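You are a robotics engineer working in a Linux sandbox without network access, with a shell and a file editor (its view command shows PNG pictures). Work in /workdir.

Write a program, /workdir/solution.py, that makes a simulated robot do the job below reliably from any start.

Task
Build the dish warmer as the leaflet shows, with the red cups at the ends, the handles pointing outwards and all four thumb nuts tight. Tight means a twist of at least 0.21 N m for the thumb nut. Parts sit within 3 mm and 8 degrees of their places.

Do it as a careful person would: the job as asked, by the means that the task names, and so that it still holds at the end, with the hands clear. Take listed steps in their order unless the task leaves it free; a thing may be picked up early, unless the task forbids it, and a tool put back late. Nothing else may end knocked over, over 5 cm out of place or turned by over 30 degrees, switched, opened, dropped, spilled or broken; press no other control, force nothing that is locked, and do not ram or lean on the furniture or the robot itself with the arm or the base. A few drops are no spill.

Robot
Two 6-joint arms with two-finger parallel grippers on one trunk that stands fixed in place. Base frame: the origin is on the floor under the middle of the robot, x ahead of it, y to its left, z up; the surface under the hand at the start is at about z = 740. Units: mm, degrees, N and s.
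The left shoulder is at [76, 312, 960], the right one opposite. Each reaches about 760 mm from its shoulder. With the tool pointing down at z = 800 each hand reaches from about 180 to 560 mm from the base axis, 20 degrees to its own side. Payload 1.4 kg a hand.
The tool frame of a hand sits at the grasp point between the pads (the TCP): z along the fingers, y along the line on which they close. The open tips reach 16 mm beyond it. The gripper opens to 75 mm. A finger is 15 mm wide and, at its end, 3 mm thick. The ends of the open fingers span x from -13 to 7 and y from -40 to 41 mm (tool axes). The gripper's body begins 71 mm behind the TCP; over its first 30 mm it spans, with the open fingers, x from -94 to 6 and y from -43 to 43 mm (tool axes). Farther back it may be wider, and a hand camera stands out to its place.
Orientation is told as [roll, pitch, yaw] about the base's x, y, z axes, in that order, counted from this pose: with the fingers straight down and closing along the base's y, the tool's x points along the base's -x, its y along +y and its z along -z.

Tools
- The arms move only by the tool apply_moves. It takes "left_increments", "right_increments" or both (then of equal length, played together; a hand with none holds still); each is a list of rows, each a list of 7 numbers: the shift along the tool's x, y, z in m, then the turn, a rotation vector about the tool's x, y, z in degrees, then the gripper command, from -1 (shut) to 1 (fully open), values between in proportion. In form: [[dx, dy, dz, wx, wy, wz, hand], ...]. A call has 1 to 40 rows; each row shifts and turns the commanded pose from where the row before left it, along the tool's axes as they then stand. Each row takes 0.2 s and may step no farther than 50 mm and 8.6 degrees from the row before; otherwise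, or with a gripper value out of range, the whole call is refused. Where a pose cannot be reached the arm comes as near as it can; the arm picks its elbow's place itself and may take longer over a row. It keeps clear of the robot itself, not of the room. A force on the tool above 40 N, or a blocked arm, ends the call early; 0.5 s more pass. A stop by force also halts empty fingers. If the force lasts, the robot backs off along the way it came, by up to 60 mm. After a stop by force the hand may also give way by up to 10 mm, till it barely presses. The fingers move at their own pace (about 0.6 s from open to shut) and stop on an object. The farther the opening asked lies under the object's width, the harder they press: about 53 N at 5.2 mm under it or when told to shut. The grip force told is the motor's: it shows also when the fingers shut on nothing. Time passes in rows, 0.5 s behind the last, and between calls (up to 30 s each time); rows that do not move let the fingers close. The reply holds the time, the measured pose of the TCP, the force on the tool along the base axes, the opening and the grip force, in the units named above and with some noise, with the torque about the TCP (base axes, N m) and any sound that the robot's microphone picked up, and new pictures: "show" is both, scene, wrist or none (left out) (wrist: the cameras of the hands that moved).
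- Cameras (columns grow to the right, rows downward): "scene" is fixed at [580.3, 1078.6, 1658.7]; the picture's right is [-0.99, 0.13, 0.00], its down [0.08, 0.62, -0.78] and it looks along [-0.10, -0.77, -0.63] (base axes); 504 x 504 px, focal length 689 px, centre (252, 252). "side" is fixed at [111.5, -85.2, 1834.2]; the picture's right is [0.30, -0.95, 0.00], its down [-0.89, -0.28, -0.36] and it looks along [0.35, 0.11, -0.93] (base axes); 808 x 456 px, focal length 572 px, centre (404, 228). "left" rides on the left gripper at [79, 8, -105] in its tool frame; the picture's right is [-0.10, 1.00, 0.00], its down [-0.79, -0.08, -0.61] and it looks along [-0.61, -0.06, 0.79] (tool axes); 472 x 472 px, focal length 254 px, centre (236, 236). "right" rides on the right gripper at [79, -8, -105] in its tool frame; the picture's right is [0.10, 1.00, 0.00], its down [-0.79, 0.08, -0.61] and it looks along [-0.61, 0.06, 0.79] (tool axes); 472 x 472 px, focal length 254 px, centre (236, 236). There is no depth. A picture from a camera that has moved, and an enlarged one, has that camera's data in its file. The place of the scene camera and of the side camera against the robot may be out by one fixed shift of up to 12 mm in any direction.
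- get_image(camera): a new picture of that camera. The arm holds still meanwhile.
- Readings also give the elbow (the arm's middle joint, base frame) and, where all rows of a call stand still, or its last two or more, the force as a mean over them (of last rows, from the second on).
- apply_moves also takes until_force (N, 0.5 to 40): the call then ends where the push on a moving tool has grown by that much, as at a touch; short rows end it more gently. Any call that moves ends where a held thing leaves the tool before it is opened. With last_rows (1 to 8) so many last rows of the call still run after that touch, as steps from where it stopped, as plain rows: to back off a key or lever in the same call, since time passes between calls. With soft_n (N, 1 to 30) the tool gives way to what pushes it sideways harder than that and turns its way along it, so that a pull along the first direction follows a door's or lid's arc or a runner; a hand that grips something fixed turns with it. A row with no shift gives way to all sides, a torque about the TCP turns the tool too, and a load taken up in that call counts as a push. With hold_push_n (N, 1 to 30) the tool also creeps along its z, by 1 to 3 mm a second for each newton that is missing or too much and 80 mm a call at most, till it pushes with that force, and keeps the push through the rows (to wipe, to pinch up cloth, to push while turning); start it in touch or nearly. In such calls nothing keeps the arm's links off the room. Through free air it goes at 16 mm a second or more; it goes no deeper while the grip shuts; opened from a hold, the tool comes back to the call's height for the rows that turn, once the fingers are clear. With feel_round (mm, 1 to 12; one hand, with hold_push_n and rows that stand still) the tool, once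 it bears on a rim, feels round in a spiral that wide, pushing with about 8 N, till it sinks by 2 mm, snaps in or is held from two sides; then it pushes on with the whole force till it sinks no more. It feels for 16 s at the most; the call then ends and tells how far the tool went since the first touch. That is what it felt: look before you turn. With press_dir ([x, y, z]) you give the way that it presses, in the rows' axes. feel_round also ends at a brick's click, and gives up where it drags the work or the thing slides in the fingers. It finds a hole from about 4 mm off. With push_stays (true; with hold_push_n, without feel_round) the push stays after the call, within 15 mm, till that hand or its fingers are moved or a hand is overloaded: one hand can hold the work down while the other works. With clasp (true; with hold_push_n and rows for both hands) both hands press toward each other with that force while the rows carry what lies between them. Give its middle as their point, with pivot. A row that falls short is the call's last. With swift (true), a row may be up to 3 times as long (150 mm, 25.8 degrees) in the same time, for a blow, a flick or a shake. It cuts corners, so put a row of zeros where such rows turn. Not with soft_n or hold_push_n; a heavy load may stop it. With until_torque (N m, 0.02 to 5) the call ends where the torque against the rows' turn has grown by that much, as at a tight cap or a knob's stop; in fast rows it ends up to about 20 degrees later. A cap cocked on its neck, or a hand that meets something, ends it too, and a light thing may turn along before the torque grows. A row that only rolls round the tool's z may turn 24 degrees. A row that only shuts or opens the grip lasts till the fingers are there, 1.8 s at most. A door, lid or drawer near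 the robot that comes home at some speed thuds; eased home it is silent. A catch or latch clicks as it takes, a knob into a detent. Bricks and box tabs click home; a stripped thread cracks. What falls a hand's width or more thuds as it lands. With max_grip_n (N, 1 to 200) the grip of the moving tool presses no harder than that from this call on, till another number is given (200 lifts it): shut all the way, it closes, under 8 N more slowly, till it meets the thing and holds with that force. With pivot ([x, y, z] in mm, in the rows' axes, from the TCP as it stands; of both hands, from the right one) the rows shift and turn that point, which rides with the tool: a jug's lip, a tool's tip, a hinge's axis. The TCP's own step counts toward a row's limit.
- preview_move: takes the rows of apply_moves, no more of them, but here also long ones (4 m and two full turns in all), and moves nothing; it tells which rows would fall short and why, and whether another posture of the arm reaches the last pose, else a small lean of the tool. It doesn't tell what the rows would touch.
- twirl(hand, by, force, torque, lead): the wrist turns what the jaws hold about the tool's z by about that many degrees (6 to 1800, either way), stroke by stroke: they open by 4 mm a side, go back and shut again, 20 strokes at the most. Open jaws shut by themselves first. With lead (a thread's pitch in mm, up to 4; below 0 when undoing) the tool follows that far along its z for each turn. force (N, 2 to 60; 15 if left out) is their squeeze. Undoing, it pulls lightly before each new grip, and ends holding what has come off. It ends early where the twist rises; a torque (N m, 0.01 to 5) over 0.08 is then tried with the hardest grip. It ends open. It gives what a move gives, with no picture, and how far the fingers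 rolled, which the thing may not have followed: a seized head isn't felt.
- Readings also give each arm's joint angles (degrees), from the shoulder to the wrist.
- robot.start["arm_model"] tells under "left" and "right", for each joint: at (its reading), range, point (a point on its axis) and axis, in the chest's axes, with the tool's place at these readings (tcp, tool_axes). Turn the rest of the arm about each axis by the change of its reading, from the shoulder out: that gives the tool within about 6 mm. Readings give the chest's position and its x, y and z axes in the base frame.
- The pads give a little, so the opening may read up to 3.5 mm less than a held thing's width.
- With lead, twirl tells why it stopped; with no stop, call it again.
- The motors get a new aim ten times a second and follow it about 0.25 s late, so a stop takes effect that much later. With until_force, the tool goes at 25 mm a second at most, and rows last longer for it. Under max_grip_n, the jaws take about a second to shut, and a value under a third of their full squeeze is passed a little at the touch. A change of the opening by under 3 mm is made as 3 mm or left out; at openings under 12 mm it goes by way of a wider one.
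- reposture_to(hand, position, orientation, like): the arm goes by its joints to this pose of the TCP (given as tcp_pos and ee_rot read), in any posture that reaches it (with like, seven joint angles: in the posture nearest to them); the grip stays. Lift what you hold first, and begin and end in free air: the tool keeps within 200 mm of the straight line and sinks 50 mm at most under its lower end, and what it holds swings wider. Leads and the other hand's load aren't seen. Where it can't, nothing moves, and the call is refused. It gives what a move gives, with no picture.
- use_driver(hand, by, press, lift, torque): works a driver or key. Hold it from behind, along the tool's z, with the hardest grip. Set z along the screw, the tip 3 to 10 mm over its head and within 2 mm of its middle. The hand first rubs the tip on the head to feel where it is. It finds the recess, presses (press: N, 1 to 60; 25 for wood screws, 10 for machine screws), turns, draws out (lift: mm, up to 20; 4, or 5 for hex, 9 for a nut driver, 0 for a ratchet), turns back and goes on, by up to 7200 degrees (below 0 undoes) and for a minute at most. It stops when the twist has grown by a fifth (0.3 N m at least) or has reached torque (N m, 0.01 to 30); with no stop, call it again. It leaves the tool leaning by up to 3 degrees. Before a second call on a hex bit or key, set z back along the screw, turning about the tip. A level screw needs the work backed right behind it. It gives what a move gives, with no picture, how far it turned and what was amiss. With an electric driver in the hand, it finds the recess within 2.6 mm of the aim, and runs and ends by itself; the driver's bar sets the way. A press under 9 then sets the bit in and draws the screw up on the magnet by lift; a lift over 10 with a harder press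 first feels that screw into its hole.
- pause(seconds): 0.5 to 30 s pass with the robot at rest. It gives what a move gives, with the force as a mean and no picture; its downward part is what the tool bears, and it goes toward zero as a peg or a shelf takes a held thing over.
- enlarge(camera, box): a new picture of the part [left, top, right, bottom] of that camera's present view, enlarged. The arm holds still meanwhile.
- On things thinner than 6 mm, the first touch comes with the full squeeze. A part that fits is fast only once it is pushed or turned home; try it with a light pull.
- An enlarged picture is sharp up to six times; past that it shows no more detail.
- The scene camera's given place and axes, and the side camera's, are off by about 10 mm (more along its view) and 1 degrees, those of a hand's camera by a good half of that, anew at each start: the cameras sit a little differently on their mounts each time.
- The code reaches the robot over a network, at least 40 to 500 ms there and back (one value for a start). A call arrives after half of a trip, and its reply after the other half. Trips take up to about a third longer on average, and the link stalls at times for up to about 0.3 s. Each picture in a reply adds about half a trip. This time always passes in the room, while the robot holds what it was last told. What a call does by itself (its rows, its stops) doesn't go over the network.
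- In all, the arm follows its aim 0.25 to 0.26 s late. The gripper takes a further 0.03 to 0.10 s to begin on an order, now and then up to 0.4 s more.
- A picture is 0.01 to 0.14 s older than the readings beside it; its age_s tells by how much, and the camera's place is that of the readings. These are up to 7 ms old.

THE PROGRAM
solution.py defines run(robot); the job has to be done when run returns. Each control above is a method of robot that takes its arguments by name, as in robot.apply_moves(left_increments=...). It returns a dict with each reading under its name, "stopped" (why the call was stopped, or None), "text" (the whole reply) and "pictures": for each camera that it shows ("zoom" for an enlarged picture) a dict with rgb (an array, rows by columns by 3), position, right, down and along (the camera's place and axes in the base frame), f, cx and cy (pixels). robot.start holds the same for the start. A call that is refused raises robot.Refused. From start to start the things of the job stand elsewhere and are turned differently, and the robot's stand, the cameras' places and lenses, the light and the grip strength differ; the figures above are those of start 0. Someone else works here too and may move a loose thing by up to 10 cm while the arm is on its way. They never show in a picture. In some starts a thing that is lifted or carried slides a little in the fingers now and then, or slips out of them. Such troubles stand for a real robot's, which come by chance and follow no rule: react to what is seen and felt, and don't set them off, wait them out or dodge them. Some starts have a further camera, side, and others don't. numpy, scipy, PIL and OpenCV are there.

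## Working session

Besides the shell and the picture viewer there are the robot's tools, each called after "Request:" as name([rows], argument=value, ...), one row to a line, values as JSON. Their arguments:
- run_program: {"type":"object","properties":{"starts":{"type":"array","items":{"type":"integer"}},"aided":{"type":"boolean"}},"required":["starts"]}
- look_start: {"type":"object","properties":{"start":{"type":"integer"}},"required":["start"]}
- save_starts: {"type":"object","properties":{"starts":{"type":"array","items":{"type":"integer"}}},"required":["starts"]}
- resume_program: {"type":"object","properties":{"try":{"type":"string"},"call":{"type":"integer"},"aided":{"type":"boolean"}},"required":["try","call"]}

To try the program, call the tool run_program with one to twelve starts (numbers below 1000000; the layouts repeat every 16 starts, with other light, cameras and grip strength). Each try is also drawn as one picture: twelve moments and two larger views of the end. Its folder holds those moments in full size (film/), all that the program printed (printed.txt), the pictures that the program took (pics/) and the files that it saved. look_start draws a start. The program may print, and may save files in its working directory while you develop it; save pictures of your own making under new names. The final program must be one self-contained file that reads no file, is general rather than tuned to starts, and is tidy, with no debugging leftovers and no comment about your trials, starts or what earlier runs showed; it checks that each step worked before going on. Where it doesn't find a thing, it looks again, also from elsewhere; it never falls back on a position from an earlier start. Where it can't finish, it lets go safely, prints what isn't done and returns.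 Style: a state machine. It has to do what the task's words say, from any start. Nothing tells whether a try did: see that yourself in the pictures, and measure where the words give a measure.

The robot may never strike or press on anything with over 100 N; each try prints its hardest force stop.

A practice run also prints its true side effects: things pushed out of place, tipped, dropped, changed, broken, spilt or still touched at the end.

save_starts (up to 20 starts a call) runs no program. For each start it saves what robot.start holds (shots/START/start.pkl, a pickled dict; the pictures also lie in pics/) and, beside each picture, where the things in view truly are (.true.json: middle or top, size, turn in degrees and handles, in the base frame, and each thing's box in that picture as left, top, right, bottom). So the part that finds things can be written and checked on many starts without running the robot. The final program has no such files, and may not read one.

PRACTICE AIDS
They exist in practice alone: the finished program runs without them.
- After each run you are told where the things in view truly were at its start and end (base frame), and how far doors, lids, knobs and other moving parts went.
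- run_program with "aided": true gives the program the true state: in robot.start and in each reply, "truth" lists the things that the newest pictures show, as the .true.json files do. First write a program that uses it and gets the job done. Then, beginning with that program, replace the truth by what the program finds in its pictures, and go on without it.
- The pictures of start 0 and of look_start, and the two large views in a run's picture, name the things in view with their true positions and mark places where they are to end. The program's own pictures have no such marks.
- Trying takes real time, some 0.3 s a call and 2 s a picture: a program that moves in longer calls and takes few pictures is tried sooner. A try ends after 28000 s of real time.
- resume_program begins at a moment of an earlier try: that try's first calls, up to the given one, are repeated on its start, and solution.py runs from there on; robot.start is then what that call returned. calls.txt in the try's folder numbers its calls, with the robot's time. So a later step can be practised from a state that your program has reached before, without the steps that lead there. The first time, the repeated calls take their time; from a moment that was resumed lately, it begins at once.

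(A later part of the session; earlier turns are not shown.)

```bash
cd /workdir; ls; ls dev dev/src; wc -l dev/src/*; cat dev/build.sh; cat dev/upset.py; diff -r /tmp/src_final1 dev/src
```

```text
__pycache__
dev
pics
runs
shots
solution.py
start0
dev:
audit.py
build.sh
data.py
devlog.py
dg.sh
dims.py
dry.py
ed.py
exp_head.py
fing.py
fing2.py
fits.py
geo.py
kin0.py
kinds.py
l.sh
lib0.py
load.py
moves.py
p.sh
resume.txt
sheet.py
show.py
src
st.py
stat.py
t_board.py
t_body.py
t_body2.py
t_body3.py
t_body4.py
t_find.py
t_flip.py
t_flip2.py
t_nut.py
t_plan.py
t_sv.py
t_under.py
t_under2.py
t_upset.py
t_wheel.py
upset.py
util.py
x1.py
x2.py
x3.py
x4.py
x5.py
x6.py
x7.py
zoom.py

dev/src:
10_math.py
20_shape.py
25_parts.py
27_hand.py
30_view.py
33_kinds.py
35_find.py
40_arm.py
45_calib.py
50_move.py
60_plan.py
70_job.py
   103 dev/src/10_math.py
   177 dev/src/20_shape.py
   123 dev/src/25_parts.py
    38 dev/src/27_hand.py
   216 dev/src/30_view.py
   126 dev/src/33_kinds.py
   201 dev/src/35_find.py
   292 dev/src/40_arm.py
    56 dev/src/45_calib.py
    56 dev/src/50_move.py
   304 dev/src/60_plan.py
   787 dev/src/70_job.py
  2479 total
#!/bin/bash
# build.sh [stop] : dev build (with logging); build.sh final : the tidy program
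cd /workdir
if [ "$1" = final ]; then cat dev/src/*.py | grep -v '#dev$' | sed 's/  #final$//' > solution.py
else (cat dev/src/*.py | grep -v '#final$'; cat dev/devlog.py; echo "DEV['stop'] = ${1:-99}"; [ -n "$2" ] && cat $2) > solution.py; fi
python3 -m py_compile solution.py && wc -l solution.py

# dev only: upsets parts on purpose, then forgets them. UPSETS[seat index] = 90, 180 or 'drop'
DEV['done'] = set()
_choose = Job.choose
def _lay(job, thing, tilt, near):
    solids = job.solids(thing); kind = thing.kind
    picks = {arm: pick_risks(arm, thing, solids) for arm in job.arms}; plans = []
    for spot in free_spots(kind, solids, near)[:3]:
        for turn in every(45) if tilt % 180 else [0]:
            frame = kind.on_table(shifted(spin(turn) @ spin(tilt, X), spot))
            plans += [join(arm, thing, picks[arm], put_risks(arm, kind, frame, 0, solids, np.isfinite(picks[arm][0])), 0.03 * RANDOM.random(), frame) for arm in job.arms]
    job.start(min(plans, key=lambda p: p.risk)); arm = job.plan.arm
    job.pick(); held = arm.load; job.set_down(); return held
def choose(self):
    k = len(self.filled); how = UPSETS.get(k)
    if how and k not in DEV['done'] and self.todo and not self.lost and not self.holders():
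        state = _choose(self)
        if state is not State.PICK: return state
        DEV['done'].add(k); thing = self.plan.thing
        log('UPSET', k, thing.kind.name, how)
        if how == 'drop':
            arm = self.plan.arm; self.pick()
            for _ in range(20):
                tool = shifted(arm.tool @ spin(RANDOM.uniform(-45, 45), Y) @ spin(RANDOM.uniform(-25, 25), X), RANDOM.uniform(-25, 5) * Z)
                if np.isfinite(stage_risk(arm, tool[None], np.array([75.]), self.solids(), 2.5)[0]): self.rig.glide({arm: [tool]}, free=False); break
            held = arm.load; arm.load = None
            self.rig.jaws({arm: min(75, arm.opening + 12)}); self.rig.jaws({arm: 0}); arm.load = held
            raise Setback('dropped on purpose')
        near = thing.frame[:3, 3] * [0.8, 1, 1]
        for tilt in (90, 180)[:how // 90]:
            thing = _lay(self, thing, tilt, near)
        log('UPSET laid', thing.frame[:3, 3], thing.frame[:3, 2])
        self.lose(thing); thing.frame = pose(thing.frame[:3, 3] + [15, -10, 50]); self.relays = 0
        raise Setback('upset on purpose')
    return _choose(self)
Job.choose = choose
diff -r /tmp/src_final1/33_kinds.py dev/src/33_kinds.py
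69,70c69
<          [UPRIGHT, (15, every(72)), (90, every(20))], 8, [Site(ORIGIN, Y, 47, 20)],
<          round=True, stands=(0, 35))
---
>          [UPRIGHT, (15, every(72)), (90, every(20))], 8, [Site(ORIGIN, Y, 47, 20)], round=True)
72,73c71,72
< LIGHT = Kind("tea light", round_shape(19, 16), "white", 4, [UPRIGHT, (20, every(72))], 8,
<              [Site(ORIGIN, Y, 38, 16)], round=True)
---
> LIGHT = Kind("tea light", round_shape(19, 16), "white", 4,
>              [UPRIGHT, (20, every(72)), (90, every(20, 180))], 8, [Site(ORIGIN, Y, 38, 16)], round=True)
83c82
< NUT = Kind("thumb nut", nut_shape(), "brass", 4, [UPRIGHT, (40, every(45))], 8,
---
> NUT = Kind("thumb nut", nut_shape(), "brass", 4, [UPRIGHT, (40, every(45)), (90, every(24)), (180, [0])], 8,
87a87
> TWO_FACED = [RED_CUP, BLUE_CUP, NUT]    # from afar, these look much the same either way up
diff -r /tmp/src_final1/35_find.py dev/src/35_find.py
6a7
> ROUGH = spread(5, 3, 3, 3)            # between what was seen from afar and what is seen close by
35c36
<         """Whether it lies on its side, as it only does after a mishap."""
---
>         """Whether it lies on its side or upside down, as it only does after a mishap."""
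37a39,43
>     @property
>     def stands(self):
>         """The tilts at which it may be set down; a toppled thing is righted bit by bit."""
>         return self.kind.stands + ((30, 90) if self.toppled else ())
> 
94a101,110
>         return True
> 
>     def turn_over(self, view, screens):
>         """Takes the thing to lie the other way up if a close view shows that clearly; says if so."""
>         own, other = (best_fit(view, self.kind.shape, frame, ROUGH, screens, 3)
>                       for frame in (self.frame, self.frame @ spin(180, Y)))
>         log('    way up', self.kind.name, 'own %.2f %.0f other %.2f %.0f' % (own.support, own.evidence, other.support, other.evidence))  #dev
>         if other.support < 0.62 or other.support * other.evidence < 1.15 * own.support * own.evidence:
>             return False
>         self.frame, self.merit = other.frame, other.support
diff -r /tmp/src_final1/40_arm.py dev/src/40_arm.py
101a102
>         self.ducks = False                    # whether it comes in low, to reach under something
diff -r /tmp/src_final1/60_plan.py dev/src/60_plan.py
39c39
< def backed_off(tools):
---
> def backed_off(arm, tools):
41c41
<     return shifted(tools, 22 * Z + 45 * unit(Z - tools[..., :3, 2]))
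---
>     return shifted(tools, 22 * Z + 45 * unit((0 if arm.ducks else Z) - tools[..., :3, 2]))
68c68
<             raised = backed_off(tools[live]) if rise is None else shifted(tools[live], rise * Z)
---
>             raised = backed_off(arm, tools[live]) if rise is None else shifted(tools[live], rise * Z)
112c112
<         eyes = place(backed_off(tools[live]), arm.mount[:3, 3])
---
>         eyes = place(backed_off(arm, tools[live]), arm.mount[:3, 3])
171c171
< def stagings(kind, solids, near):
---
> def stagings(thing, solids, near):
173,174c173,174
<     spots = free_spots(kind, solids, near)
<     for tilt, spot in itertools.product(kind.stands, spots):
---
>     kind = thing.kind
>     for tilt, spot in itertools.product(thing.stands, free_spots(kind, solids, near)):
189a190
>     worst = max(things, key=lambda thing: thing.toppled)
192c193
<         for frame in stagings(seat.kind, solids, place(base.frame, seat.frame[:3, 3] * [1, 1, 0])):
---
>         for frame in stagings(worst, solids, place(base.frame, seat.frame[:3, 3] * [1, 1, 0])):
214c215
<              for k, frame in enumerate(stagings(thing.kind, solids, thing.frame[:3, 3])) for arm in arms]
---
>              for k, frame in enumerate(stagings(thing, solids, thing.frame[:3, 3])) for arm in arms]
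221c222
<     frames = np.concatenate([kind.alike(frame) for frame in stagings(kind, solids, arm.tool[:3, 3])])
---
>     frames = np.concatenate([kind.alike(frame) for frame in stagings(arm.load, solids, arm.tool[:3, 3])])
diff -r /tmp/src_final1/70_job.py dev/src/70_job.py
42c42
< ROUGH = spread(5, 3, 3, 3)         # between what was seen from afar and what is seen close by
---
> # By how much a thing's pose may change between two looks.
316a317,318
>             for arm in self.arms:
>                 arm.ducks = not arm.ducks
327c329
<             arm.mishaps = []
---
>             arm.mishaps, arm.ducks = [], False
342a345,348
>         if thing.kind in TWO_FACED and seen.turn_over(view, self.screens(thing)):
>             thing.frame, thing.merit = seen.frame, seen.merit
>             self.settle(thing)
>             raise Setback(f"the {thing.kind.name} lies the other way up")
358c364
<                 self.go(arm, arm.joints_for(backed_off(tool)))
---
>                 self.go(arm, arm.joints_for(backed_off(arm, tool)))
360c366
<                 self.travel(arm, backed_off(tool))
---
>                 self.travel(arm, backed_off(arm, tool))
399c405
<         way = [shifted(arm.tool, rise * Z), shifted(backed_off(arm.tool), (rise - 22) * Z)]
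---
>         way = [shifted(arm.tool, rise * Z), shifted(backed_off(arm, arm.tool), (rise - 22) * Z)]
722c728
<             way = [shifted(arm.tool, 25 * Z), shifted(backed_off(arm.tool), 15 * Z)]
---
>             way = [shifted(arm.tool, 25 * Z), shifted(backed_off(arm, arm.tool), 15 * Z)]
```

```bash
cd /workdir; cat dev/src/70_job.py | sed -n 1,420p
```

```text
# ---------------------------------------------------------------- the job

class State(Enum):
    CALIBRATE = auto()    # learn the errors of the arms and their cameras, and find the base
    SURVEY = auto()       # look over the whole table for the parts
    SEARCH = auto()       # look for a thing that is not where it was
    CHOOSE = auto()       # decide on the next step
    SHIFT = auto()        # bring the base to where both hands can work on it
    PICK = auto()         # take a part with one hand
    LIFT_GRID = auto()    # take the grid with both hands
    SET_DOWN = auto()     # put a part aside, or where it is better to take
    FIT = auto()          # put the held part into its seat
    CHECK = auto()        # see whether it sits there
    TIGHTEN = auto()      # screw a nut down till it is tight
    RECOVER = auto()      # get the hands free after a setback
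    GIVE_UP = auto()      # let go of everything after too many setbacks
    DONE = auto()


# Poses of the left hand as x, y, height, yaw and forward tilt; the right hand mirrors them.
PARK = (260, 430, 250, 10, 0)
LOOKOUTS = [(340, 170, 290, -40, 12), (300, 120, 280, -75, 0), (380, 280, 280, 0, 15)]
SURVEYS = [(400, 240, 270, 8, 24), (390, 440, 250, -12, 16), (300, 330, 270, 0, -3),
           (440, 150, 230, 35, 20), (440, 500, 220, -40, 20), (290, 130, 260, -25, 0),
           (270, 450, 250, 15, -10), (480, 330, 200, 0, 20)]
TILES = ((0, 0, 256, 256), (216, 0, 472, 256))

LEVELS = (0.0, PLATE, 35.0, 80.0)    # heights at which a thing may have come to rest
PATIENCE = 8                         # setbacks that are borne for one part
ELBOW_ROOM = 20.0                    # what the base wants round it where it is worked on
SURE = 0.63                          # the merit from which a find is believed

PECKS = [(9, 0), (12, 2.5), (14, 3), (16, 3.5), (12, 4.5), (18, 3), (20, 4), (14, 5), (20, 4)]

DROOP = shifted(spin(8.5, Y), 1.6 * Z)    # how a handle hangs on its rods till a nut presses it down

STROKES = 24     # more than a nut needs
TIGHT = 0.48     # N m as the wrist reads it, with its own friction

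# By how much a thing's pose may change between two looks.
MOVED = spread(25, 5, 8, 25)
NUDGED = spread(3, 0.5, 0.2, 1.5)
PUSHED = spread(14, 1, 0.3, 5)
CREEP = spread(0.4, 0.4, 0.15, 0.15)
SLIP = spread(0.15, 0.15, 0.5, 0.5)
SLID = spread(4, 4, 8, 8)


def over(arm, x, y, height, yaw, tilt):
    return pose([x, y * arm.side, TABLE + height], rot(yaw * arm.side * Z) @ rot(-tilt * Y) @ DOWN)


def levelled(thing):
    """The pose of a thing with a slight lean, which only the errors of sight give it, taken out."""
    axis = thing.frame[:3, 2]
    for wanted in (Z, -Z, unit(axis * [1, 1, 0])):
        if angle(axis, wanted) < (6 if thing.kind.round else 2.5):
            return pose(thing.frame[:3, 3], rot(swing(axis, wanted)) @ thing.frame[:3, :3])
    return thing.frame


def base_fits(view, guesses):
    """Fits of the base from rough guesses and from the first of them end for end, the best first."""
    turned = [guess @ pose(middle) @ spin(180) for guess in guesses[:2] for middle in (ORIGIN, 24 * Y)]
    fits = [best_fit(view, BASE.shape, guess, spread(10, 12, 3, 3)) for guess in guesses + turned]
    return sorted(fits, key=lambda fitted: -fitted.merit)


class Job:
    """What is known about the things, and a method for each state that gives the next state."""

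    def __init__(self, robot):
        self.rig = Rig(robot)
        self.arms = list(self.rig.arms.values())
        self.base, self.loose = None, []
        self.todo, self.filled = seats(), []
        self.plan = None
        self.bases = {}                    # the base as each hand's camera sees it from where it is
        self.fitter = None                 # the arm that has let go of the last part
        self.lost = None                   # a thing to look for, where it was last known to be
        self.origin = None                 # where the thing in both hands was taken from
        self.setbacks = self.relays = 0    # how often the next part has failed, and been set down
        self.onward = State.CALIBRATE      # where to go on after a setback
        self.troubles = Setback, robot.Refused, ArithmeticError, LookupError, ValueError, cv2.error

    # ---- what stands where

    def seated(self, base=None):
        return [Thing(seat.kind, (base or self.base).frame @ seat.frame) for seat in self.filled]

    def dressed(self):
        """The base and the parts that sit snugly on it, as one kind of thing."""
        riders, nuts = [], [seat.frame[0, 3] for seat in self.filled if seat.kind is NUT]
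        for seat in self.filled:
            droops = seat.kind is HANDLE and not any(x * seat.frame[0, 3] > 0 for x in nuts)
            if seat.kind is not LIGHT:
                riders.append(Thing(seat.kind, seat.frame @ DROOP if droops else seat.frame))
        return replace(BASE, shape=BASE.shape.carrying(riders))

    def solids(self, without=None):
        things = [thing for thing in [self.base, *self.loose] if thing and thing is not without]
        riders = self.seated() if without is not self.base else []
        return np.concatenate([solids_of(things + riders), WALLS])

    def screens(self, without=None):
        return solids_of(thing for thing in [self.base, *self.seated(), *self.loose]
                         if thing is not without and thing.kind not in BOARDS)

    def over_base(self, thing, margin=15):
        return (abs(place(inv(self.base.frame), thing.frame[:3, 3])[:2]) - (165, 65) < margin).all()

    def settle(self, thing):
        """Sets a thing that was seen a little over or under its support down on it."""
        thing.frame = levelled(thing)
        boards = solids_of(other for other in self.loose if other.kind in BOARDS and other is not thing)
        flat = min(angle(thing.frame[:3, 2], Z) % 90, -angle(thing.frame[:3, 2], Z) % 90) < 0.1
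        middle = np.r_[thing.skin.mean(0)[:2], TABLE + 4][None]
        floor = TABLE + (8 if flat and clearance(middle, 0, boards, 1, -np.inf)[0] < 0 else 0)
        height = thing.skin[:, 2].min() - floor
        if -12 < height < 5:
            thing.frame = shifted(thing.frame, -height * Z)

    # ---- going places

    def go(self, arm, joints):
        self.rig.follow({arm: free_path(arm, joints, self.solids())})

    def park(self, arm):
        joints = arm.joints_for(over(arm, *PARK))
        if abs(joints - arm.joints).max() > 8:
            self.go(arm, joints)

    def travel(self, arm, tool):
        for other in self.arms:
            if other is not arm:
                self.park(other)
        self.go(arm, arm.joints_for(tool))

    # ---- calibration

    def calibrate(self):
        """Lets each hand's camera see its own fingers, and the base from many sides."""
        calibration = Calibration(self.arms)
        for arm in self.arms:
            self.rig.anchor(arm)
            self.go(arm, arm.joints_for(over(arm, *PARK)))
            for opening in (49, 30):
                self.rig.jaws({arm: opening})
                view = self.rig.look(arm, box=(116, 170, 356, 410))
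                view.camera, view.screens = arm.given_mount, NOTHING
                fitted = best_fit(view, finger_outline(arm.opening), pose(), spread(7, 7, 0.6, 0.6),
                                  searches=4)
                log('fingers', fitted.support, fitted.frame[:3, 3])  #dev
                if fitted.support > 0.6:
                    calibration.add_fingers(arm, fitted)
            arm.jaws = 0
        calibration.solve()
        for arm in self.arms[::-1 if self.setbacks % 2 else 1]:
            self.find_base(arm, calibration)
            postures = viewpoints(arm, self.base.frame[:3, 3], (260, 400), (45, 85), 170)
            for joints in varied(postures, 7, [arm.joints]):
                self.go(arm, joints)
                self.sight_base(arm, self.rig.look(arm, self.base.skin, 10), calibration)
            if len(calibration.sightings[arm]) < 5:
                raise Setback("the base could not be made out")
        log('base', self.base.frame[:3, 3], heading(self.base.frame), 'rms', float(np.sqrt(np.mean(calibration.residuals(np.concatenate([arm.errors for arm in self.arms] + calibration.places)) ** 2))), *[arm.errors for arm in self.arms])  #dev
        self.onward = State.SURVEY
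        return State.SURVEY

    def find_base(self, arm, calibration):
        """Looks for the base from one place after another, and makes sure in an enlarged picture."""
        spot = self.base.frame[:3, 3] if self.base else np.array([450, 0, TABLE])
        postures = varied(viewpoints(arm, spot, (330, 450), (45, 85), 220), 3, [arm.joints])
        for tool in [over(arm, *lookout) for lookout in LOOKOUTS] + [arm.tool_at(p) for p in postures]:
            self.travel(arm, tool)
            view = self.rig.look(arm)
            fits = base_fits(view, scan(view, BASE)[:4])
            log('find base', [(round(float(f.support), 2), round(float(f.seen), 2)) for f in fits], fits and shot(view, BASE, fits[0].frame))  #dev
            if not fits or fits[0].support < 0.42:
                continue
            view = self.rig.look(arm, place(fits[0].frame, BASE.shape.skin), 10)
            fitted = base_fits(view, [fitted.frame for fitted in fits[:3]])[0]
            log('  enlarged', fitted.support, fitted.seen, shot(view, BASE, fitted.frame))  #dev
            if fitted.support > 0.62 and fitted.seen > 0.5:
                if not calibration.places:
                    calibration.add_place(fitted.frame)
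                calibration.add_sighting(arm, view, fitted)
                self.base = Thing(BASE, calibration.solve(), SLACK)
                return
        raise Setback("the base was not found")

    def sight_base(self, arm, view, calibration):
        for size in (1, 2, 3):
            doubt = about(view.eye, self.base.frame, spread(5, 5, 1.2, 1.2) * size ** 2)
            fitted = best_fit(view, BASE.shape, self.base.frame, doubt, searches=3)
            log('  sight', size, 'sup %.2f seen %.2f' % (fitted.support, fitted.seen), gap(self.base.frame, fitted.frame))  #dev
            if fitted.support > 0.62:
                calibration.add_sighting(arm, view, fitted)
                self.base.frame = calibration.solve()
                return

    # ---- finding the parts

    def missing(self, kind):
        """How many things of a kind are neither seated nor surely known to lie somewhere."""
        return kind.count - sum(seat.kind is kind for seat in self.filled) - sum(
            thing.kind is kind and thing.merit > SURE for thing in self.loose)

    def survey(self):
        """Looks at the table from ever more places till all the parts are found."""
        views = []
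        for round_, lookouts in enumerate((SURVEYS[:3], SURVEYS[3:6], SURVEYS[6:])):
            for arm in self.arms[::1 if round_ % 2 else -1]:
                arm.jaws = 0
                for lookout in lookouts:
                    self.travel(arm, over(arm, *lookout))
                    views += [self.rig.look(arm, box=box) for box in TILES]
                    shot(views[-2], tag='survey'); shot(views[-1], tag='survey')  #dev
            kinds = [kind for kind in PARTS + BOARDS if self.missing(kind)]
            self.loose = [thing for thing in self.loose if thing.kind not in kinds or thing.merit > SURE]
            self.loose += identify(views, kinds, [self.base, *self.seated(), *self.loose])
            log('  round', [kind.name for kind in PARTS + BOARDS if self.missing(kind)])  #dev
            if not any(self.missing(kind) for kind in PARTS):
                break
        for thing in sorted(self.loose, key=lambda thing: thing.kind not in BOARDS):
            self.settle(thing)
            log('  found', thing.kind.name, thing.merit, thing.frame[:3, 3].round(), 'tilt %.0f head %.0f' % (angle(thing.frame[:3, 2], Z), heading(thing.frame)))  #dev
        self.onward = State.CHOOSE
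        return State.CHOOSE

    def search(self):
        """Looks for a lost thing round the place where it was last known to be."""
        lost = self.lost
        self.lose(lost)
        self.lost = None
        if lost is self.base:
            riders = [thing for thing in self.loose if self.over_base(thing, 0)]
            found = self.look_for(replace(lost, kind=self.dressed()), LEVELS[:1],
                                  [thing for thing in self.loose if thing not in riders])
            if found:
                self.base = replace(found, kind=BASE)
                for thing in riders:
                    thing.move(found.frame @ inv(lost.frame))
        else:
            found = self.look_for(lost, LEVELS if self.over_base(lost, 100) else LEVELS[:1],
                                  [self.base, *self.seated(), *self.loose])
            self.loose += [found] if found else []
        return State.CHOOSE if found else State.SURVEY

    def look_for(self, lost, levels, known):
        """The lost thing as up to four views from different sides show it, or None."""
        spot, size, views = np.r_[lost.frame[:2, 3], TABLE + 15], np.ptp(lost.kind.shape.skin) / 2, []
        arm = self.arms[0 if spot[1] > 0 else 1]
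        arm.jaws = 0
        postures = viewpoints(arm, spot, (240 + size / 2, 400), (42, 85), 150)
        for joints in varied(postures, 4, [arm.joints]):
            self.travel(arm, arm.tool_at(joints))
            views.append(self.rig.look(arm, spot[None], 120 + size))
            shot(views[-1], tag='search')  #dev
            found = self.likely(views, lost, known) or identify(views, [lost.kind], known, levels)
            log('  searched', lost.kind.name, [(round(t.merit, 2), t.frame[:3, 3].round(), round(angle(t.frame[:3, 2], Z))) for t in found])  #dev
            if (found and len(views) >= (4 if found[0].toppled else 2)
                    and found[0].merit > SURE - 0.03 * (len(views) - 2)):
                self.settle(found[0])
                return found[0]
        return None

    def likely(self, views, lost, known):
        """The lost thing, as a list of one, if the views show it where it was or over the next seat."""
        seat, guesses = self.todo[0], [Thing(lost.kind, lost.frame, ROUGH)]
        if lost.kind is seat.kind:
            frames = shifted(self.base.frame @ seat.frame, np.outer([seat.thread, *seat.ledges], Z))
            guesses += [Thing(seat.kind, frame, spread(2, 4, 3, 1)) for frame in frames]
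        for guess in guesses:
            guess.weigh(views, solids_of(thing for thing in known if thing.kind not in BOARDS))
        log('  likely', [(round(t.merit, 2), t.frame[:3, 3].round()) for t in guesses])  #dev
        twins = [thing for thing in known if thing.kind is lost.kind]
        return compatible([guess for guess in guesses if guess.merit > SURE
                           and not any(guess.overlaps(twin) for twin in twins)], known)[:1]

    # ---- what to do next

    def choose(self):
        """Sees first to what is lost or still held, then to the base, then to the next seat."""
        if not self.todo:
            for arm in self.arms:
                self.park(arm)
            return State.DONE
        if len(self.filled) >= DEV.get('stop', 99): return State.DONE  #dev
        if self.lost:
            return State.SEARCH
        for arm in self.holders():
            self.plan = plan_down(arm, self.solids())
            return State.SET_DOWN
        x, y = self.base.frame[:2, 3]
        if not (310 < x < 390 and abs(y) < 60 and abs(abs(heading(self.base.frame)) - 90) < 15):
            return State.SHIFT
        seat = self.todo[0]
        things = [thing for thing in self.loose if thing.kind is seat.kind]
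        if not things:
            self.lost = Thing(seat.kind, self.base.frame @ seat.frame)
            raise Setback(f"no {seat.kind.name} is in sight")
        for thing in things:
            if seat.holds(thing, self.base):
                return State.TIGHTEN if seat.thread else self.next_seat(thing)
        if seat.kind is GRID:
            return State.LIFT_GRID
        things = [thing for thing in things if self.over_base(thing)] or things
        base, detour = replace(self.base, kind=self.dressed()), 0.15 * (1 + self.relays)
        return self.start(plan_part(self.arms, things, seat, base, self.solids, detour))

    def start(self, plan):
        log('  plan', plan.thing.kind.name, plan.arm.hand, plan.risk, 'direct' if plan.rest is None else 'relay', plan.thing.frame[:3, 3].round(), 'lean %.0f/%.0f' % (angle(plan.pick[:3, 2], -Z), angle(plan.put[:3, 2], -Z)), 'put', plan.put[:3, 3].round())  #dev
        if not np.isfinite(plan.risk):
            for arm in self.arms:
                arm.ducks = not arm.ducks
            self.lose(plan.thing)
            raise Setback(f"the {plan.thing.kind.name} cannot be reached")
        self.plan = plan
        return State.PICK

    def next_seat(self, part):
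        self.loose.remove(part)
        self.filled.append(self.todo.pop(0))
        self.setbacks = self.relays = 0
        for arm in self.arms:
            arm.mishaps, arm.ducks = [], False
        return State.CHOOSE

    def lose(self, thing):
        self.lost = thing
        if thing in self.loose:
            self.loose.remove(thing)

    # ---- taking things

    def inspect(self, arm, thing, tool):
        """The thing as the hand's camera sees it, from where it waits to go down to the tool pose."""
        seen = replace(thing, doubt=ROUGH * (0.3 if thing.kind.weight else 1))
        view = self.rig.look(arm, thing.skin if thing.kind.round else tool[None, :3, 3],
                             30 if thing.kind.round else 130)
        found = seen.track(view, self.screens(thing), CREEP, MOVED, least=0.6)
        if thing.kind in TWO_FACED and seen.turn_over(view, self.screens(thing)):
            thing.frame, thing.merit = seen.frame, seen.merit
            self.settle(thing)
            raise Setback(f"the {thing.kind.name} lies the other way up")
        seen.frame = levelled(seen)
        if not (found and close(tool, seen.frame @ inv(thing.frame) @ tool, 14, 8)):
            if found and thing.kind.round:
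                thing.frame = seen.frame
            self.lose(thing)
            raise Setback(f"the {thing.kind.name} is not where it was")
        return seen

    def take(self, thing, tools, width):
        """Brings the open hands down round a thing and shuts them on it."""
        grasps = {arm: inv(thing.frame) @ tool for arm, tool in tools.items()}
        for second, (arm, tool) in enumerate(tools.items()):
            self.rig.anchor(arm)
            arm.jaws = min(width + SPARE, 75)
            if second:
                self.go(arm, arm.joints_for(backed_off(arm, tool)))
            else:
                self.travel(arm, backed_off(arm, tool))
        seen = {arm: self.inspect(arm, thing, tool) for arm, tool in tools.items()}
        tools = {arm: seen[arm].frame @ grasps[arm] for arm in tools}
        self.rig.glide({arm: shifted(tool, np.outer([22, 10], Z)) for arm, tool in tools.items()})
        self.lost = thing
        if not self.rig.home_in(tools):
            raise Setback(f"the fingers do not get down round the {thing.kind.name}")
        self.rig.jaws(dict.fromkeys(tools, 0))
        log('    gripped', [arm.opening for arm in tools], width)  #dev
        if any(not -5 < arm.opening - width < 3 for arm in tools):
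            raise Setback(f"the fingers have missed the {thing.kind.name}")
        for arm in tools:
            arm.load = replace(seen[arm], doubt=spread(2, 1.5, *[3 if len(tools) == 1 else 1] * 2))
            arm.burden = thing.kind.weight / len(tools)
        self.lost, self.origin = None, thing.frame
        if thing in self.loose:
            self.loose.remove(thing)

    def holders(self):
        return [arm for arm in self.arms if arm.load]

    def carry(self, route, pace=14.0, free=False):
        """Takes the held thing through these poses."""
        self.rig.glide({arm: route @ inv(arm.load.frame) @ arm.tool for arm in self.holders()}, pace, free)

    def let_go(self, rise):
        """Opens the hands that hold something and takes them up and away."""
        arms = self.holders()
        for arm in arms:
            arm.load, arm.burden = None, 0.0
        self.rig.jaws({arm: min(arm.opening + LOOSE + 2, 75) for arm in arms}, relax=True)
        self.rig.glide({arm: [shifted(arm.tool, 10 * Z), shifted(arm.tool, rise * Z)] for arm in arms})

    def lift(self, arm, free=True):
        """Draws what the hand holds straight up, off any peg or rod that it may be on."""
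        rise = 22.0
        rods = place(self.base.frame, RODS + np.clip(arm.load.frame[2, 3] - TABLE, 0, ROD_TOP) * Z)
        if clearance(rods, 0, arm.load.solids, 1, -np.inf).min() < 0:
            rise = max(rise, TABLE + ROD_TOP + 10 - arm.load.skin[:, 2].min())
        way = [shifted(arm.tool, rise * Z), shifted(backed_off(arm, arm.tool), (rise - 22) * Z)]
        self.rig.glide({arm: way}, free=free)

    def see_load(self, arm, view=None):
        view = view or self.rig.look(arm, arm.load.skin, 12)
        if not arm.load.track(view, self.screens(), SLIP, SLID):
            raise Setback(f"the {arm.load.kind.name} cannot be made out in the hand")
        log('    in hand', *(lambda g: (g[:3, 3], g[:3, 2]))(inv(arm.tool) @ arm.load.frame))  #dev

    def pick(self):
        plan = self.plan
        self.take(plan.thing, {plan.arm: plan.pick}, plan.width)
        self.lift(plan.arm)
        self.see_load(plan.arm)
        return State.FIT if plan.rest is None else State.SET_DOWN
```

```bash
cd /workdir; cat dev/src/70_job.py | sed -n 420,800p
```

```text
    def set_down(self):
        arm, thing = self.plan.arm, self.plan.arm.load
        self.travel(arm, shifted(self.plan.put, 25 * Z))
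        seen = thing.track(self.rig.look(arm, thing.skin, 15), self.screens(), SLIP, SLID)
        self.carry(shifted(thing.kind.nearest(self.plan.rest, thing.frame), np.outer([8, -3], Z)), 5)
        self.let_go(45)
        thing.frame = thing.kind.righted(thing.frame)
        self.settle(thing)
        self.loose.append(thing)
        if not seen:
            self.lose(thing)
        return self.relayed(thing)

    def relayed(self, thing):
        self.relays += 1
        if self.relays > PATIENCE:
            raise Setback(f"the {thing.kind.name} gets no nearer to its place")
        return State.CHOOSE

    # ---- moving the base and the grid with both hands

    def haul(self, thing, goals):
        """Moves the base or the grid towards the best of the goals, and looks where it has got to."""
        plans = [plan_shift(self.arms, thing, goals, self.solids(thing))]
        if thing.kind is GRID and plans[0][0] > TOO_RISKY:
            plans += [plan_shift([arm], thing, goals, self.solids(thing)) for arm in self.arms]
        risk, grasps, route = min(plans, key=lambda plan: plan[0] + TOO_RISKY * (plan is not plans[0]))
        if not np.isfinite(risk):
            self.lose(thing)
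            raise Setback(f"the {thing.kind.name} cannot be moved")
        log('  haul', thing.kind.name, len(grasps), risk, route[-1][:3, 3], heading(route[-1]), 'height', route[0][2, 3] - thing.frame[2, 3])  #dev
        if DEV.get('dry'): thing.frame = route[-1]; return self.relayed(thing)  #dev
        tools = {arm: thing.frame @ grasp for arm, grasp in grasps.items()}
        self.take(thing, tools, thing.kind.sites[0].width)
        motions = route @ inv(thing.frame)
        starts = {arm: arm.tool for arm in grasps}
        for part in (motions[:1], motions[:1], motions[1:-1], shifted(motions[-1:], -3 * Z)):
            self.rig.glide({arm: part @ start for arm, start in starts.items()}, 8, free=False)
        thing.frame = route[-1]
        if thing is not self.base:
            self.loose.append(thing)
        self.let_go(60)
        for arm in grasps:
            self.rig.anchor(arm)
        seen = replace(thing, doubt=ROUGH)
        if seen.track(self.rig.look(next(iter(grasps))), self.screens(thing), CREEP, MOVED, least=0.65):
            thing.frame = seen.frame
            self.settle(thing)
        else:
            self.lose(thing)
        return self.relayed(thing)

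    def shift(self):
        """Brings the base to where both hands can work on it, once that place is clear."""
        goals = [(shifted(spin(turn), [x, y, TABLE]), abs(x - 350) / 400 + abs(y) / 300)
                 for turn in (-90, 90) for x in range(330, 371, 10) for y in range(-40, 41, 10)]
        parts = [thing for thing in self.loose if thing.kind in PARTS and not thing.kind.weight]
        rooms = np.array([[clearance(part.skin, 0, BASE.shape.solids_at(frame), 30, -np.inf).min()
                           for part in parts] for frame, _ in goals])
        best = (np.maximum(ELBOW_ROOM - rooms, 0).sum(1) / 20 + [cost for _, cost in goals]).argmin()
        if rooms[best].min(initial=np.inf) < ELBOW_ROOM - 5:
            part = parts[rooms[best].argmin()]
            taken = hull(corners((260, -210, TABLE), (430, 210, TABLE + PLATE)))
            return self.start(plan_aside(self.arms, part, self.solids(part), taken[None]))
        return self.haul(self.base, goals)

    def lift_grid(self):
        """Carries the grid over the rods, or first draws it nearer if it is hard to reach."""
        seat, grid = self.todo[0], next(thing for thing in self.loose if thing.kind is GRID)
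        goal = GRID.nearest(self.base.frame @ seat.frame, grid.frame)
        hover = shifted(goal, (seat.entry + 25) * Z)
        route = between(shifted(grid.frame, 30 * Z), hover, 6)
        route[1:, 2, 3] = np.minimum(route[0, 2, 3] + 45 * np.arange(1, 6), hover[2, 3])
        risk, grasps = plan_hold(self.arms, grid, np.concatenate([route, goal[None]]), self.solids(grid))
        log('  grid risk', risk)  #dev
        if risk > TOO_RISKY + 0.2 * (1 + self.relays):
            return self.haul(grid, [
                (shifted(spin(90), [x, y, TABLE + 6]), abs(x - 520) / 400 + abs(y) / 300)
                for x in range(470, 581, 10) for y in range(-200, 201, 10)])
        self.take(grid, {arm: grid.frame @ grasp for arm, grasp in grasps.items()}, GRID.sites[0].width)
        motions = route @ inv(grid.frame)
        self.rig.glide({arm: motions @ arm.tool for arm in self.arms}, 20, free=False)
        return State.FIT

    # ---- fitting a part into its seat

    def see_base(self, arm, view, drift=CREEP):
        base = self.bases[arm]
        others = [thing for thing in self.seated(base) if thing.kind is LIGHT]
        others += [thing for thing in [*self.loose, arm.load] if thing and thing.kind not in BOARDS]
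        if not (base.track(view, solids_of(others), drift, NUDGED, least=0.52)
                or base.track(self.rig.look(arm), solids_of(others), drift, PUSHED)):
            self.lost = self.base
            raise Setback("the base is not where it was")

    def aim(self, arm, spot=ORIGIN):
        """The tool's pose that holds the part this far from its seat, in the base's axes."""
        seat = self.todo[0]
        goal = self.bases[arm].frame @ shifted(seat.frame, spot)
        return seat.kind.nearest(goal, arm.load.frame) @ inv(arm.load.frame) @ arm.tool

    def offset(self, arm):
        """From its seat to the underside of the part where the hand holds it, in the base's axes."""
        middle = arm.tool if arm.load.kind is GRID else arm.load.frame
        point = np.r_[middle[:2, 3], arm.load.skin[:, 2].min()]
        return (point - place(self.aim(arm) @ inv(arm.tool), point)) @ self.bases[arm].frame[:3, :3]

    def lowest(self, arm):
        """How close over its seat the hand can take the part without touching anything itself."""
        base, heights = self.bases[arm], np.arange(self.todo[0].entry + 4, -1, -1)
        room = hand_clearance(shifted(self.aim(arm), np.outer(heights, Z)), arm.opening,
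                              solids_of([base] + self.seated(base)), 1)
        return heights[np.minimum.accumulate(room) > -0.5].min(initial=heights[0] + 1)

    def measure(self, arm, margin=None):
        """Finds both the held part and the base in one picture."""
        spots = np.array([arm.tool[:3, 3], np.r_[arm.tool[:2, 3], TABLE]])
        view = self.rig.look(arm, spots, margin or (38 if arm.load.kind.round else 75))
        self.see_load(arm, view)
        self.see_base(arm, view)
        log('    offset', self.offset(arm), 'tilt', float(angle(arm.load.frame[:3, 2], self.bases[arm].frame[:3, 2])))  #dev

    def lower(self, spots, trims, pace, free=False):
        """Takes the part through these places, which are given from its seat."""
        self.rig.glide({arm: [self.aim(arm, spot + trim) for spot in spots]
                        for arm, trim in trims.items()}, pace, free)

    def peck(self, trims, ledge, depth, stir):
        """Sets the part onto a ledge, presses on, and stirs it round and across by so many mm."""
        stirs = place(spin(np.r_[every(45), every(160, 1440)]), (stir, 0, ledge - depth)) if stir else []
        pressed = (ledge - depth) * Z
        self.lower([(ledge + 4) * Z, (ledge + 1) * Z, pressed, *stirs, pressed], trims, 3)
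        for arm in trims:
            self.measure(arm)

    def trim(self, arm, trim, ledge):
        """A better trim for a part that is stuck: the touch tells its true height, and so its distance."""
        offset = self.offset(arm)
        sight = unit(arm.tool[:3, :3] @ (12 * Z - arm.mount[:3, 3])) @ self.bases[arm].frame[:3, :3]
        error = np.clip(offset[2], ledge - 2, ledge) - offset[2]
        if np.linalg.norm(offset[:2]) < 8:
            offset += 0.7 * sight * np.clip(error / min(sight[2], -0.4), -6, 6)
        log('    stuck', ledge, offset, 'trim', trim)  #dev
        return np.clip(trim - 0.7 * offset * [1, 1, 0], -5, 5)

    def get_past(self, ledge, past, pecks, trims):
        """Pecks at a ledge again and again, ever more firmly; says if the part has got down past it."""
        for depth, stir in pecks:
            self.peck(trims, ledge, depth, stir)
            offsets = {arm: self.offset(arm) for arm in trims}
            stuck = [arm for arm, (x, y, z) in offsets.items() if z > past or np.hypot(x, y) > 5]
            if not stuck:
                return True
            beside = [arm for arm in stuck if offsets[arm][2] < ledge - 4]
            if beside:    # the part has slid down outside what it is to go onto
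                raised = {arm: [shifted(arm.tool, (ledge + 10 - offsets[arm][2]) * Z)] for arm in trims}
                self.rig.glide(raised, free=False)
            for arm in stuck:
                trims[arm] = trims[arm] / 2 if arm in beside else self.trim(arm, trims[arm], ledge)
        return False

    def fit_part(self):
        """Lines the part up over its seat by sight, gets it past the ledges and lets it go."""
        seat, arms = self.todo[0], self.holders()
        if len(arms) == 1:
            self.travel(arms[0], shifted(self.plan.put, (seat.entry - seat.drop + 25) * Z))
        for arm in arms:
            self.bases[arm] = Thing(self.dressed(), self.base.frame, spread(3, 2, 0.6, 0.8))
            self.measure(arm, 200)
        lowest = max(seat.drop, *(self.lowest(arm) for arm in arms))
        log('    lowest', lowest)  #dev
        if lowest > max(seat.entry / 2, min(seat.entry + 2, 10), seat.drop):
            raise Setback(f"the {seat.kind.name} lies badly in the hand")
        trims = dict.fromkeys(arms, ORIGIN)
        for height in (7, 5, 5):
            self.lower([(seat.entry + height) * Z], trims, 8, free=True)
            for arm in arms:
                self.measure(arm)
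            if max(np.linalg.norm(self.offset(arm)[:2]) for arm in arms) < 2.5:
                break
        if not self.get_past(seat.entry, max(seat.entry - 4, (seat.entry + lowest) / 2), PECKS, trims):
            raise Setback(f"the {seat.kind.name} does not go into its seat")
        past = all(self.get_past(ledge, max(ledge - 7, lowest + 2), PECKS[1:], trims)
                   for ledge in seat.ledges[1:] if ledge > lowest + 4)
        if past and min(self.offset(arm)[2] for arm in arms) > lowest + 2:
            self.lower([lowest * Z], trims, 9)
            log('    down', *[self.offset(arm) for arm in arms])  #dev
        self.fitter = arms[0]
        self.let_go(max(seat.entry, 20) + 20)
        return State.CHECK

    def check(self):
        """Looks whether the part that was let go sits in its seat."""
        seat, arm = self.todo[0], self.fitter
        base = self.bases[arm]
        part = Thing(seat.kind, shifted(base.frame @ seat.frame, seat.thread * Z), spread(2, 3, 4, 1))
        view = self.rig.look(arm, part.skin, 35)
        self.loose.append(part)
        self.see_base(arm, view, CREEP * 4)
        self.base.frame = levelled(base)
        self.settle(self.base)
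        part.frame = shifted(base.frame @ seat.frame, seat.thread * Z)
        found = part.track(view, solids_of([base] + self.seated(base)), CREEP, SLID)
        part.move(self.base.frame @ inv(base.frame))
        log('  checked', seat.kind.name, found, gap(seat.kind.nearest(self.base.frame @ seat.frame, part.frame), part.frame))  #dev
        if not (found and seat.holds(part, self.base)):
            self.lose(part)
            raise Setback(f"the {seat.kind.name} does not sit right")
        return State.CHOOSE

    # ---- tightening a nut

    def stroke(self, arm, nut, most, pace, **options):
        """Turns the hand on about a nut, pressing lightly."""
        arc = arc_over(arm, nut, press=3)
        arc = arc[arc[:, 5] > arm.joints[5] + 1][:most]
        if len(arc):
            self.rig.follow({arm: arc[::-pace][::-1]}, free=False, swift=pace > 7, **options)

    def wind_back(self, arm, nut):
        """Brings the open fingers round the nut, with the wrist wound back."""
        arc = arc_over(arm, nut.frame[:3, 3])
        self.rig.jaws({arm: 46}, relax=True)
        self.rig.follow({arm: arc[:np.searchsorted(arc[:, 5], arm.joints[5]) + 1:20][::-1]}, swift=True)
        self.see_nut(arm, nut)
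        tool = arm.tool_at(arc_over(arm, nut.frame[:3, 3])[0])
        if not (close(arm.tool, tool, 3, 5) or self.rig.home_in({arm: tool})):
            raise Setback("the fingers do not get round the thumb nut")

    def see_nut(self, arm, nut):
        view = self.rig.look(arm, nut.skin, 25)
        if not nut.track(view, NOTHING, spread(0.7, 1.5, 0.5, 0.1), spread(4, 3, 2, 0.1)):
            self.lose(nut)
            raise Setback("the thumb nut is not on its rod")

    def grip_nut(self, arm, squeeze):
        self.rig.jaws({arm: 0}, squeeze=squeeze)
        if abs(arm.opening - NUT.sites[0].width) > 3.5:
            raise Setback("the fingers have missed the thumb nut")

    def spin_on(self, arm, nut):
        """One quick stroke, with a grip that slips before it strains anything; says if the nut resists."""
        self.grip_nut(arm, 40)
        try:
            self.stroke(arm, nut.frame[:3, 3], 360, 12, until_torque=0.32)
        except Stopped:
            self.rig.jaws({arm: 46}, relax=True)
            self.rig.anchor(arm)
            return True
        return arm.twist > TIGHT / 2

    def wrench(self, arm, nut):
        """Twists a nut by steps too short to overstrain it; says whether it has got tight."""
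        self.grip_nut(arm, 200)
        for step in [3] * 5 + [4] * 6:
            before = arm.joints[5]  #dev
            self.stroke(arm, nut.frame[:3, 3], step, step)
            log('    wrench moved %.1f' % (arm.joints[5] - before), 'twist', arm.twist, 'w', arm.opening, self.rig.last[arm.hand + '_grip_force'])  #dev
            if arm.twist > TIGHT:
                return True
        return False

    def tighten(self):
        """Spins a nut on stroke by stroke till it is seen to be down, then twists it tight."""
        seat = self.todo[0]
        nut = next(thing for thing in self.loose if thing.kind is NUT and seat.holds(thing, self.base))
        arm, level = self.arms[0 if nut.frame[1, 3] > 0 else 1], place(self.base.frame, seat.frame[:3, 3])[2]
        arm.jaws = 46
        self.travel(arm, shifted(arm.tool_at(arc_over(arm, nut.frame[:3, 3])[0]), 30 * Z))
        nut.doubt = ROUGH
        self.see_nut(arm, nut)
        self.rig.glide({arm: [arm.tool_at(arc_over(arm, nut.frame[:3, 3])[0])]}, 8)
        resists, heights = False, [np.inf] * 2
        for _ in range(STROKES):
            self.wind_back(arm, nut)
            heights.append(nut.frame[2, 3] - level)
            log('    nut height', heights[-1], 'in tool', place(inv(arm.tool), nut.frame[:3, 3]))  #dev
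            down = heights[-1] < 2.5 and (resists or heights[-3] - heights[-1] < 0.5)
            if down and self.wrench(arm, nut):
                self.rig.jaws({arm: 46}, relax=True)
                self.rig.glide({arm: [shifted(arm.tool, 40 * Z)]})
                return self.next_seat(nut)
            resists = self.spin_on(arm, nut)
            log('    stroked', arm.joints[5], arm.twist, arm.opening, resists)  #dev
        raise Setback("the thumb nut does not get tight")

    # ---- when something goes wrong

    def put_back(self):
        """Puts the grid down where it came from, or the base where it is."""
        thing = self.holders()[0].load
        goal = self.origin
        if thing.kind is BASE:
            goal = shifted(spin(heading(thing.frame)), np.r_[thing.frame[:2, 3], TABLE])
        route = between(thing.frame, goal, 6)
        route[:, 2, 3] = TABLE + ROD_TOP + 25 if self.over_base(thing) else thing.frame[2, 3]
        route[-1, 2, 3] = min(route[-1, 2, 3], TABLE + 60)
        self.carry(np.concatenate([route if thing.kind is GRID else route[:0], shifted(goal[None], -3 * Z)]))
        self.let_go(60)
        self.lost = self.base if thing.kind is BASE else Thing(GRID, goal)

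    def free(self, arm):
        """Takes a hand up and away from whatever it touches."""
        if arm.load:
            self.lift(arm, free=False)
        elif arm.tool[2, 3] < TABLE + 150:
            self.rig.jaws({arm: max(arm.jaws, min(arm.opening + LOOSE, 75))}, relax=True)
            way = [shifted(arm.tool, 25 * Z), shifted(backed_off(arm, arm.tool), 15 * Z)]
            self.rig.glide({arm: way}, free=False)
        self.rig.anchor(arm)

    def recover(self):
        """Notes what has failed or been lost, and takes the hands clear."""
        for arm in self.arms:
            if self.plan and self.plan.arm is arm:
                arm.mishaps += [self.plan.pick, self.plan.put]
            if arm.load and arm.opening < 4:
                self.lost = self.base if arm.load.kind is BASE else arm.load
                arm.load, arm.burden = None, 0.0
        self.plan = None
        if any(arm.load.kind.weight for arm in self.holders()):
            self.put_back()
        for arm in self.arms:
            self.free(arm)
        return self.onward

    def give_up(self):
        """Sets down what the hands hold and takes them out of the way, as far as that works."""
        with suppress(*self.troubles):
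            self.recover()
        for arm in self.arms:
            with suppress(*self.troubles):
                if arm.load:
                    self.plan = plan_down(arm, self.solids())
                    self.set_down()
            with suppress(*self.troubles):
                if arm.load:
                    self.let_go(45)
                self.park(arm)
        return State.DONE


def run(robot):
    job, state = Job(robot), State.CALIBRATE  #final
    job, state = resumed(robot)  #dev
    steps = {
        State.CALIBRATE: job.calibrate, State.SURVEY: job.survey, State.SEARCH: job.search,
        State.CHOOSE: job.choose, State.SHIFT: job.shift, State.PICK: job.pick,
        State.LIFT_GRID: job.lift_grid, State.SET_DOWN: job.set_down, State.FIT: job.fit_part,
        State.CHECK: job.check, State.TIGHTEN: job.tighten, State.RECOVER: job.recover,
        State.GIVE_UP: job.give_up,
    }
    while state is not State.DONE:
        checkpoint(job, state)  #dev
        try:
            state = steps[state]()
        except job.troubles as setback:
            log('SETBACK', setback)  #dev
            print("Setback:", setback)  #final
            job.setbacks += 1
            state = State.RECOVER if job.setbacks <= PATIENCE else State.GIVE_UP
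        except Exception:  #dev
            import traceback; log('CRASH', traceback.format_exc()); return  #dev
    if job.todo:
        print("Not done:", ", ".join(seat.kind.name for seat in job.todo))
    else:
        print("The dish warmer is built, and its four nuts are tight.")
```

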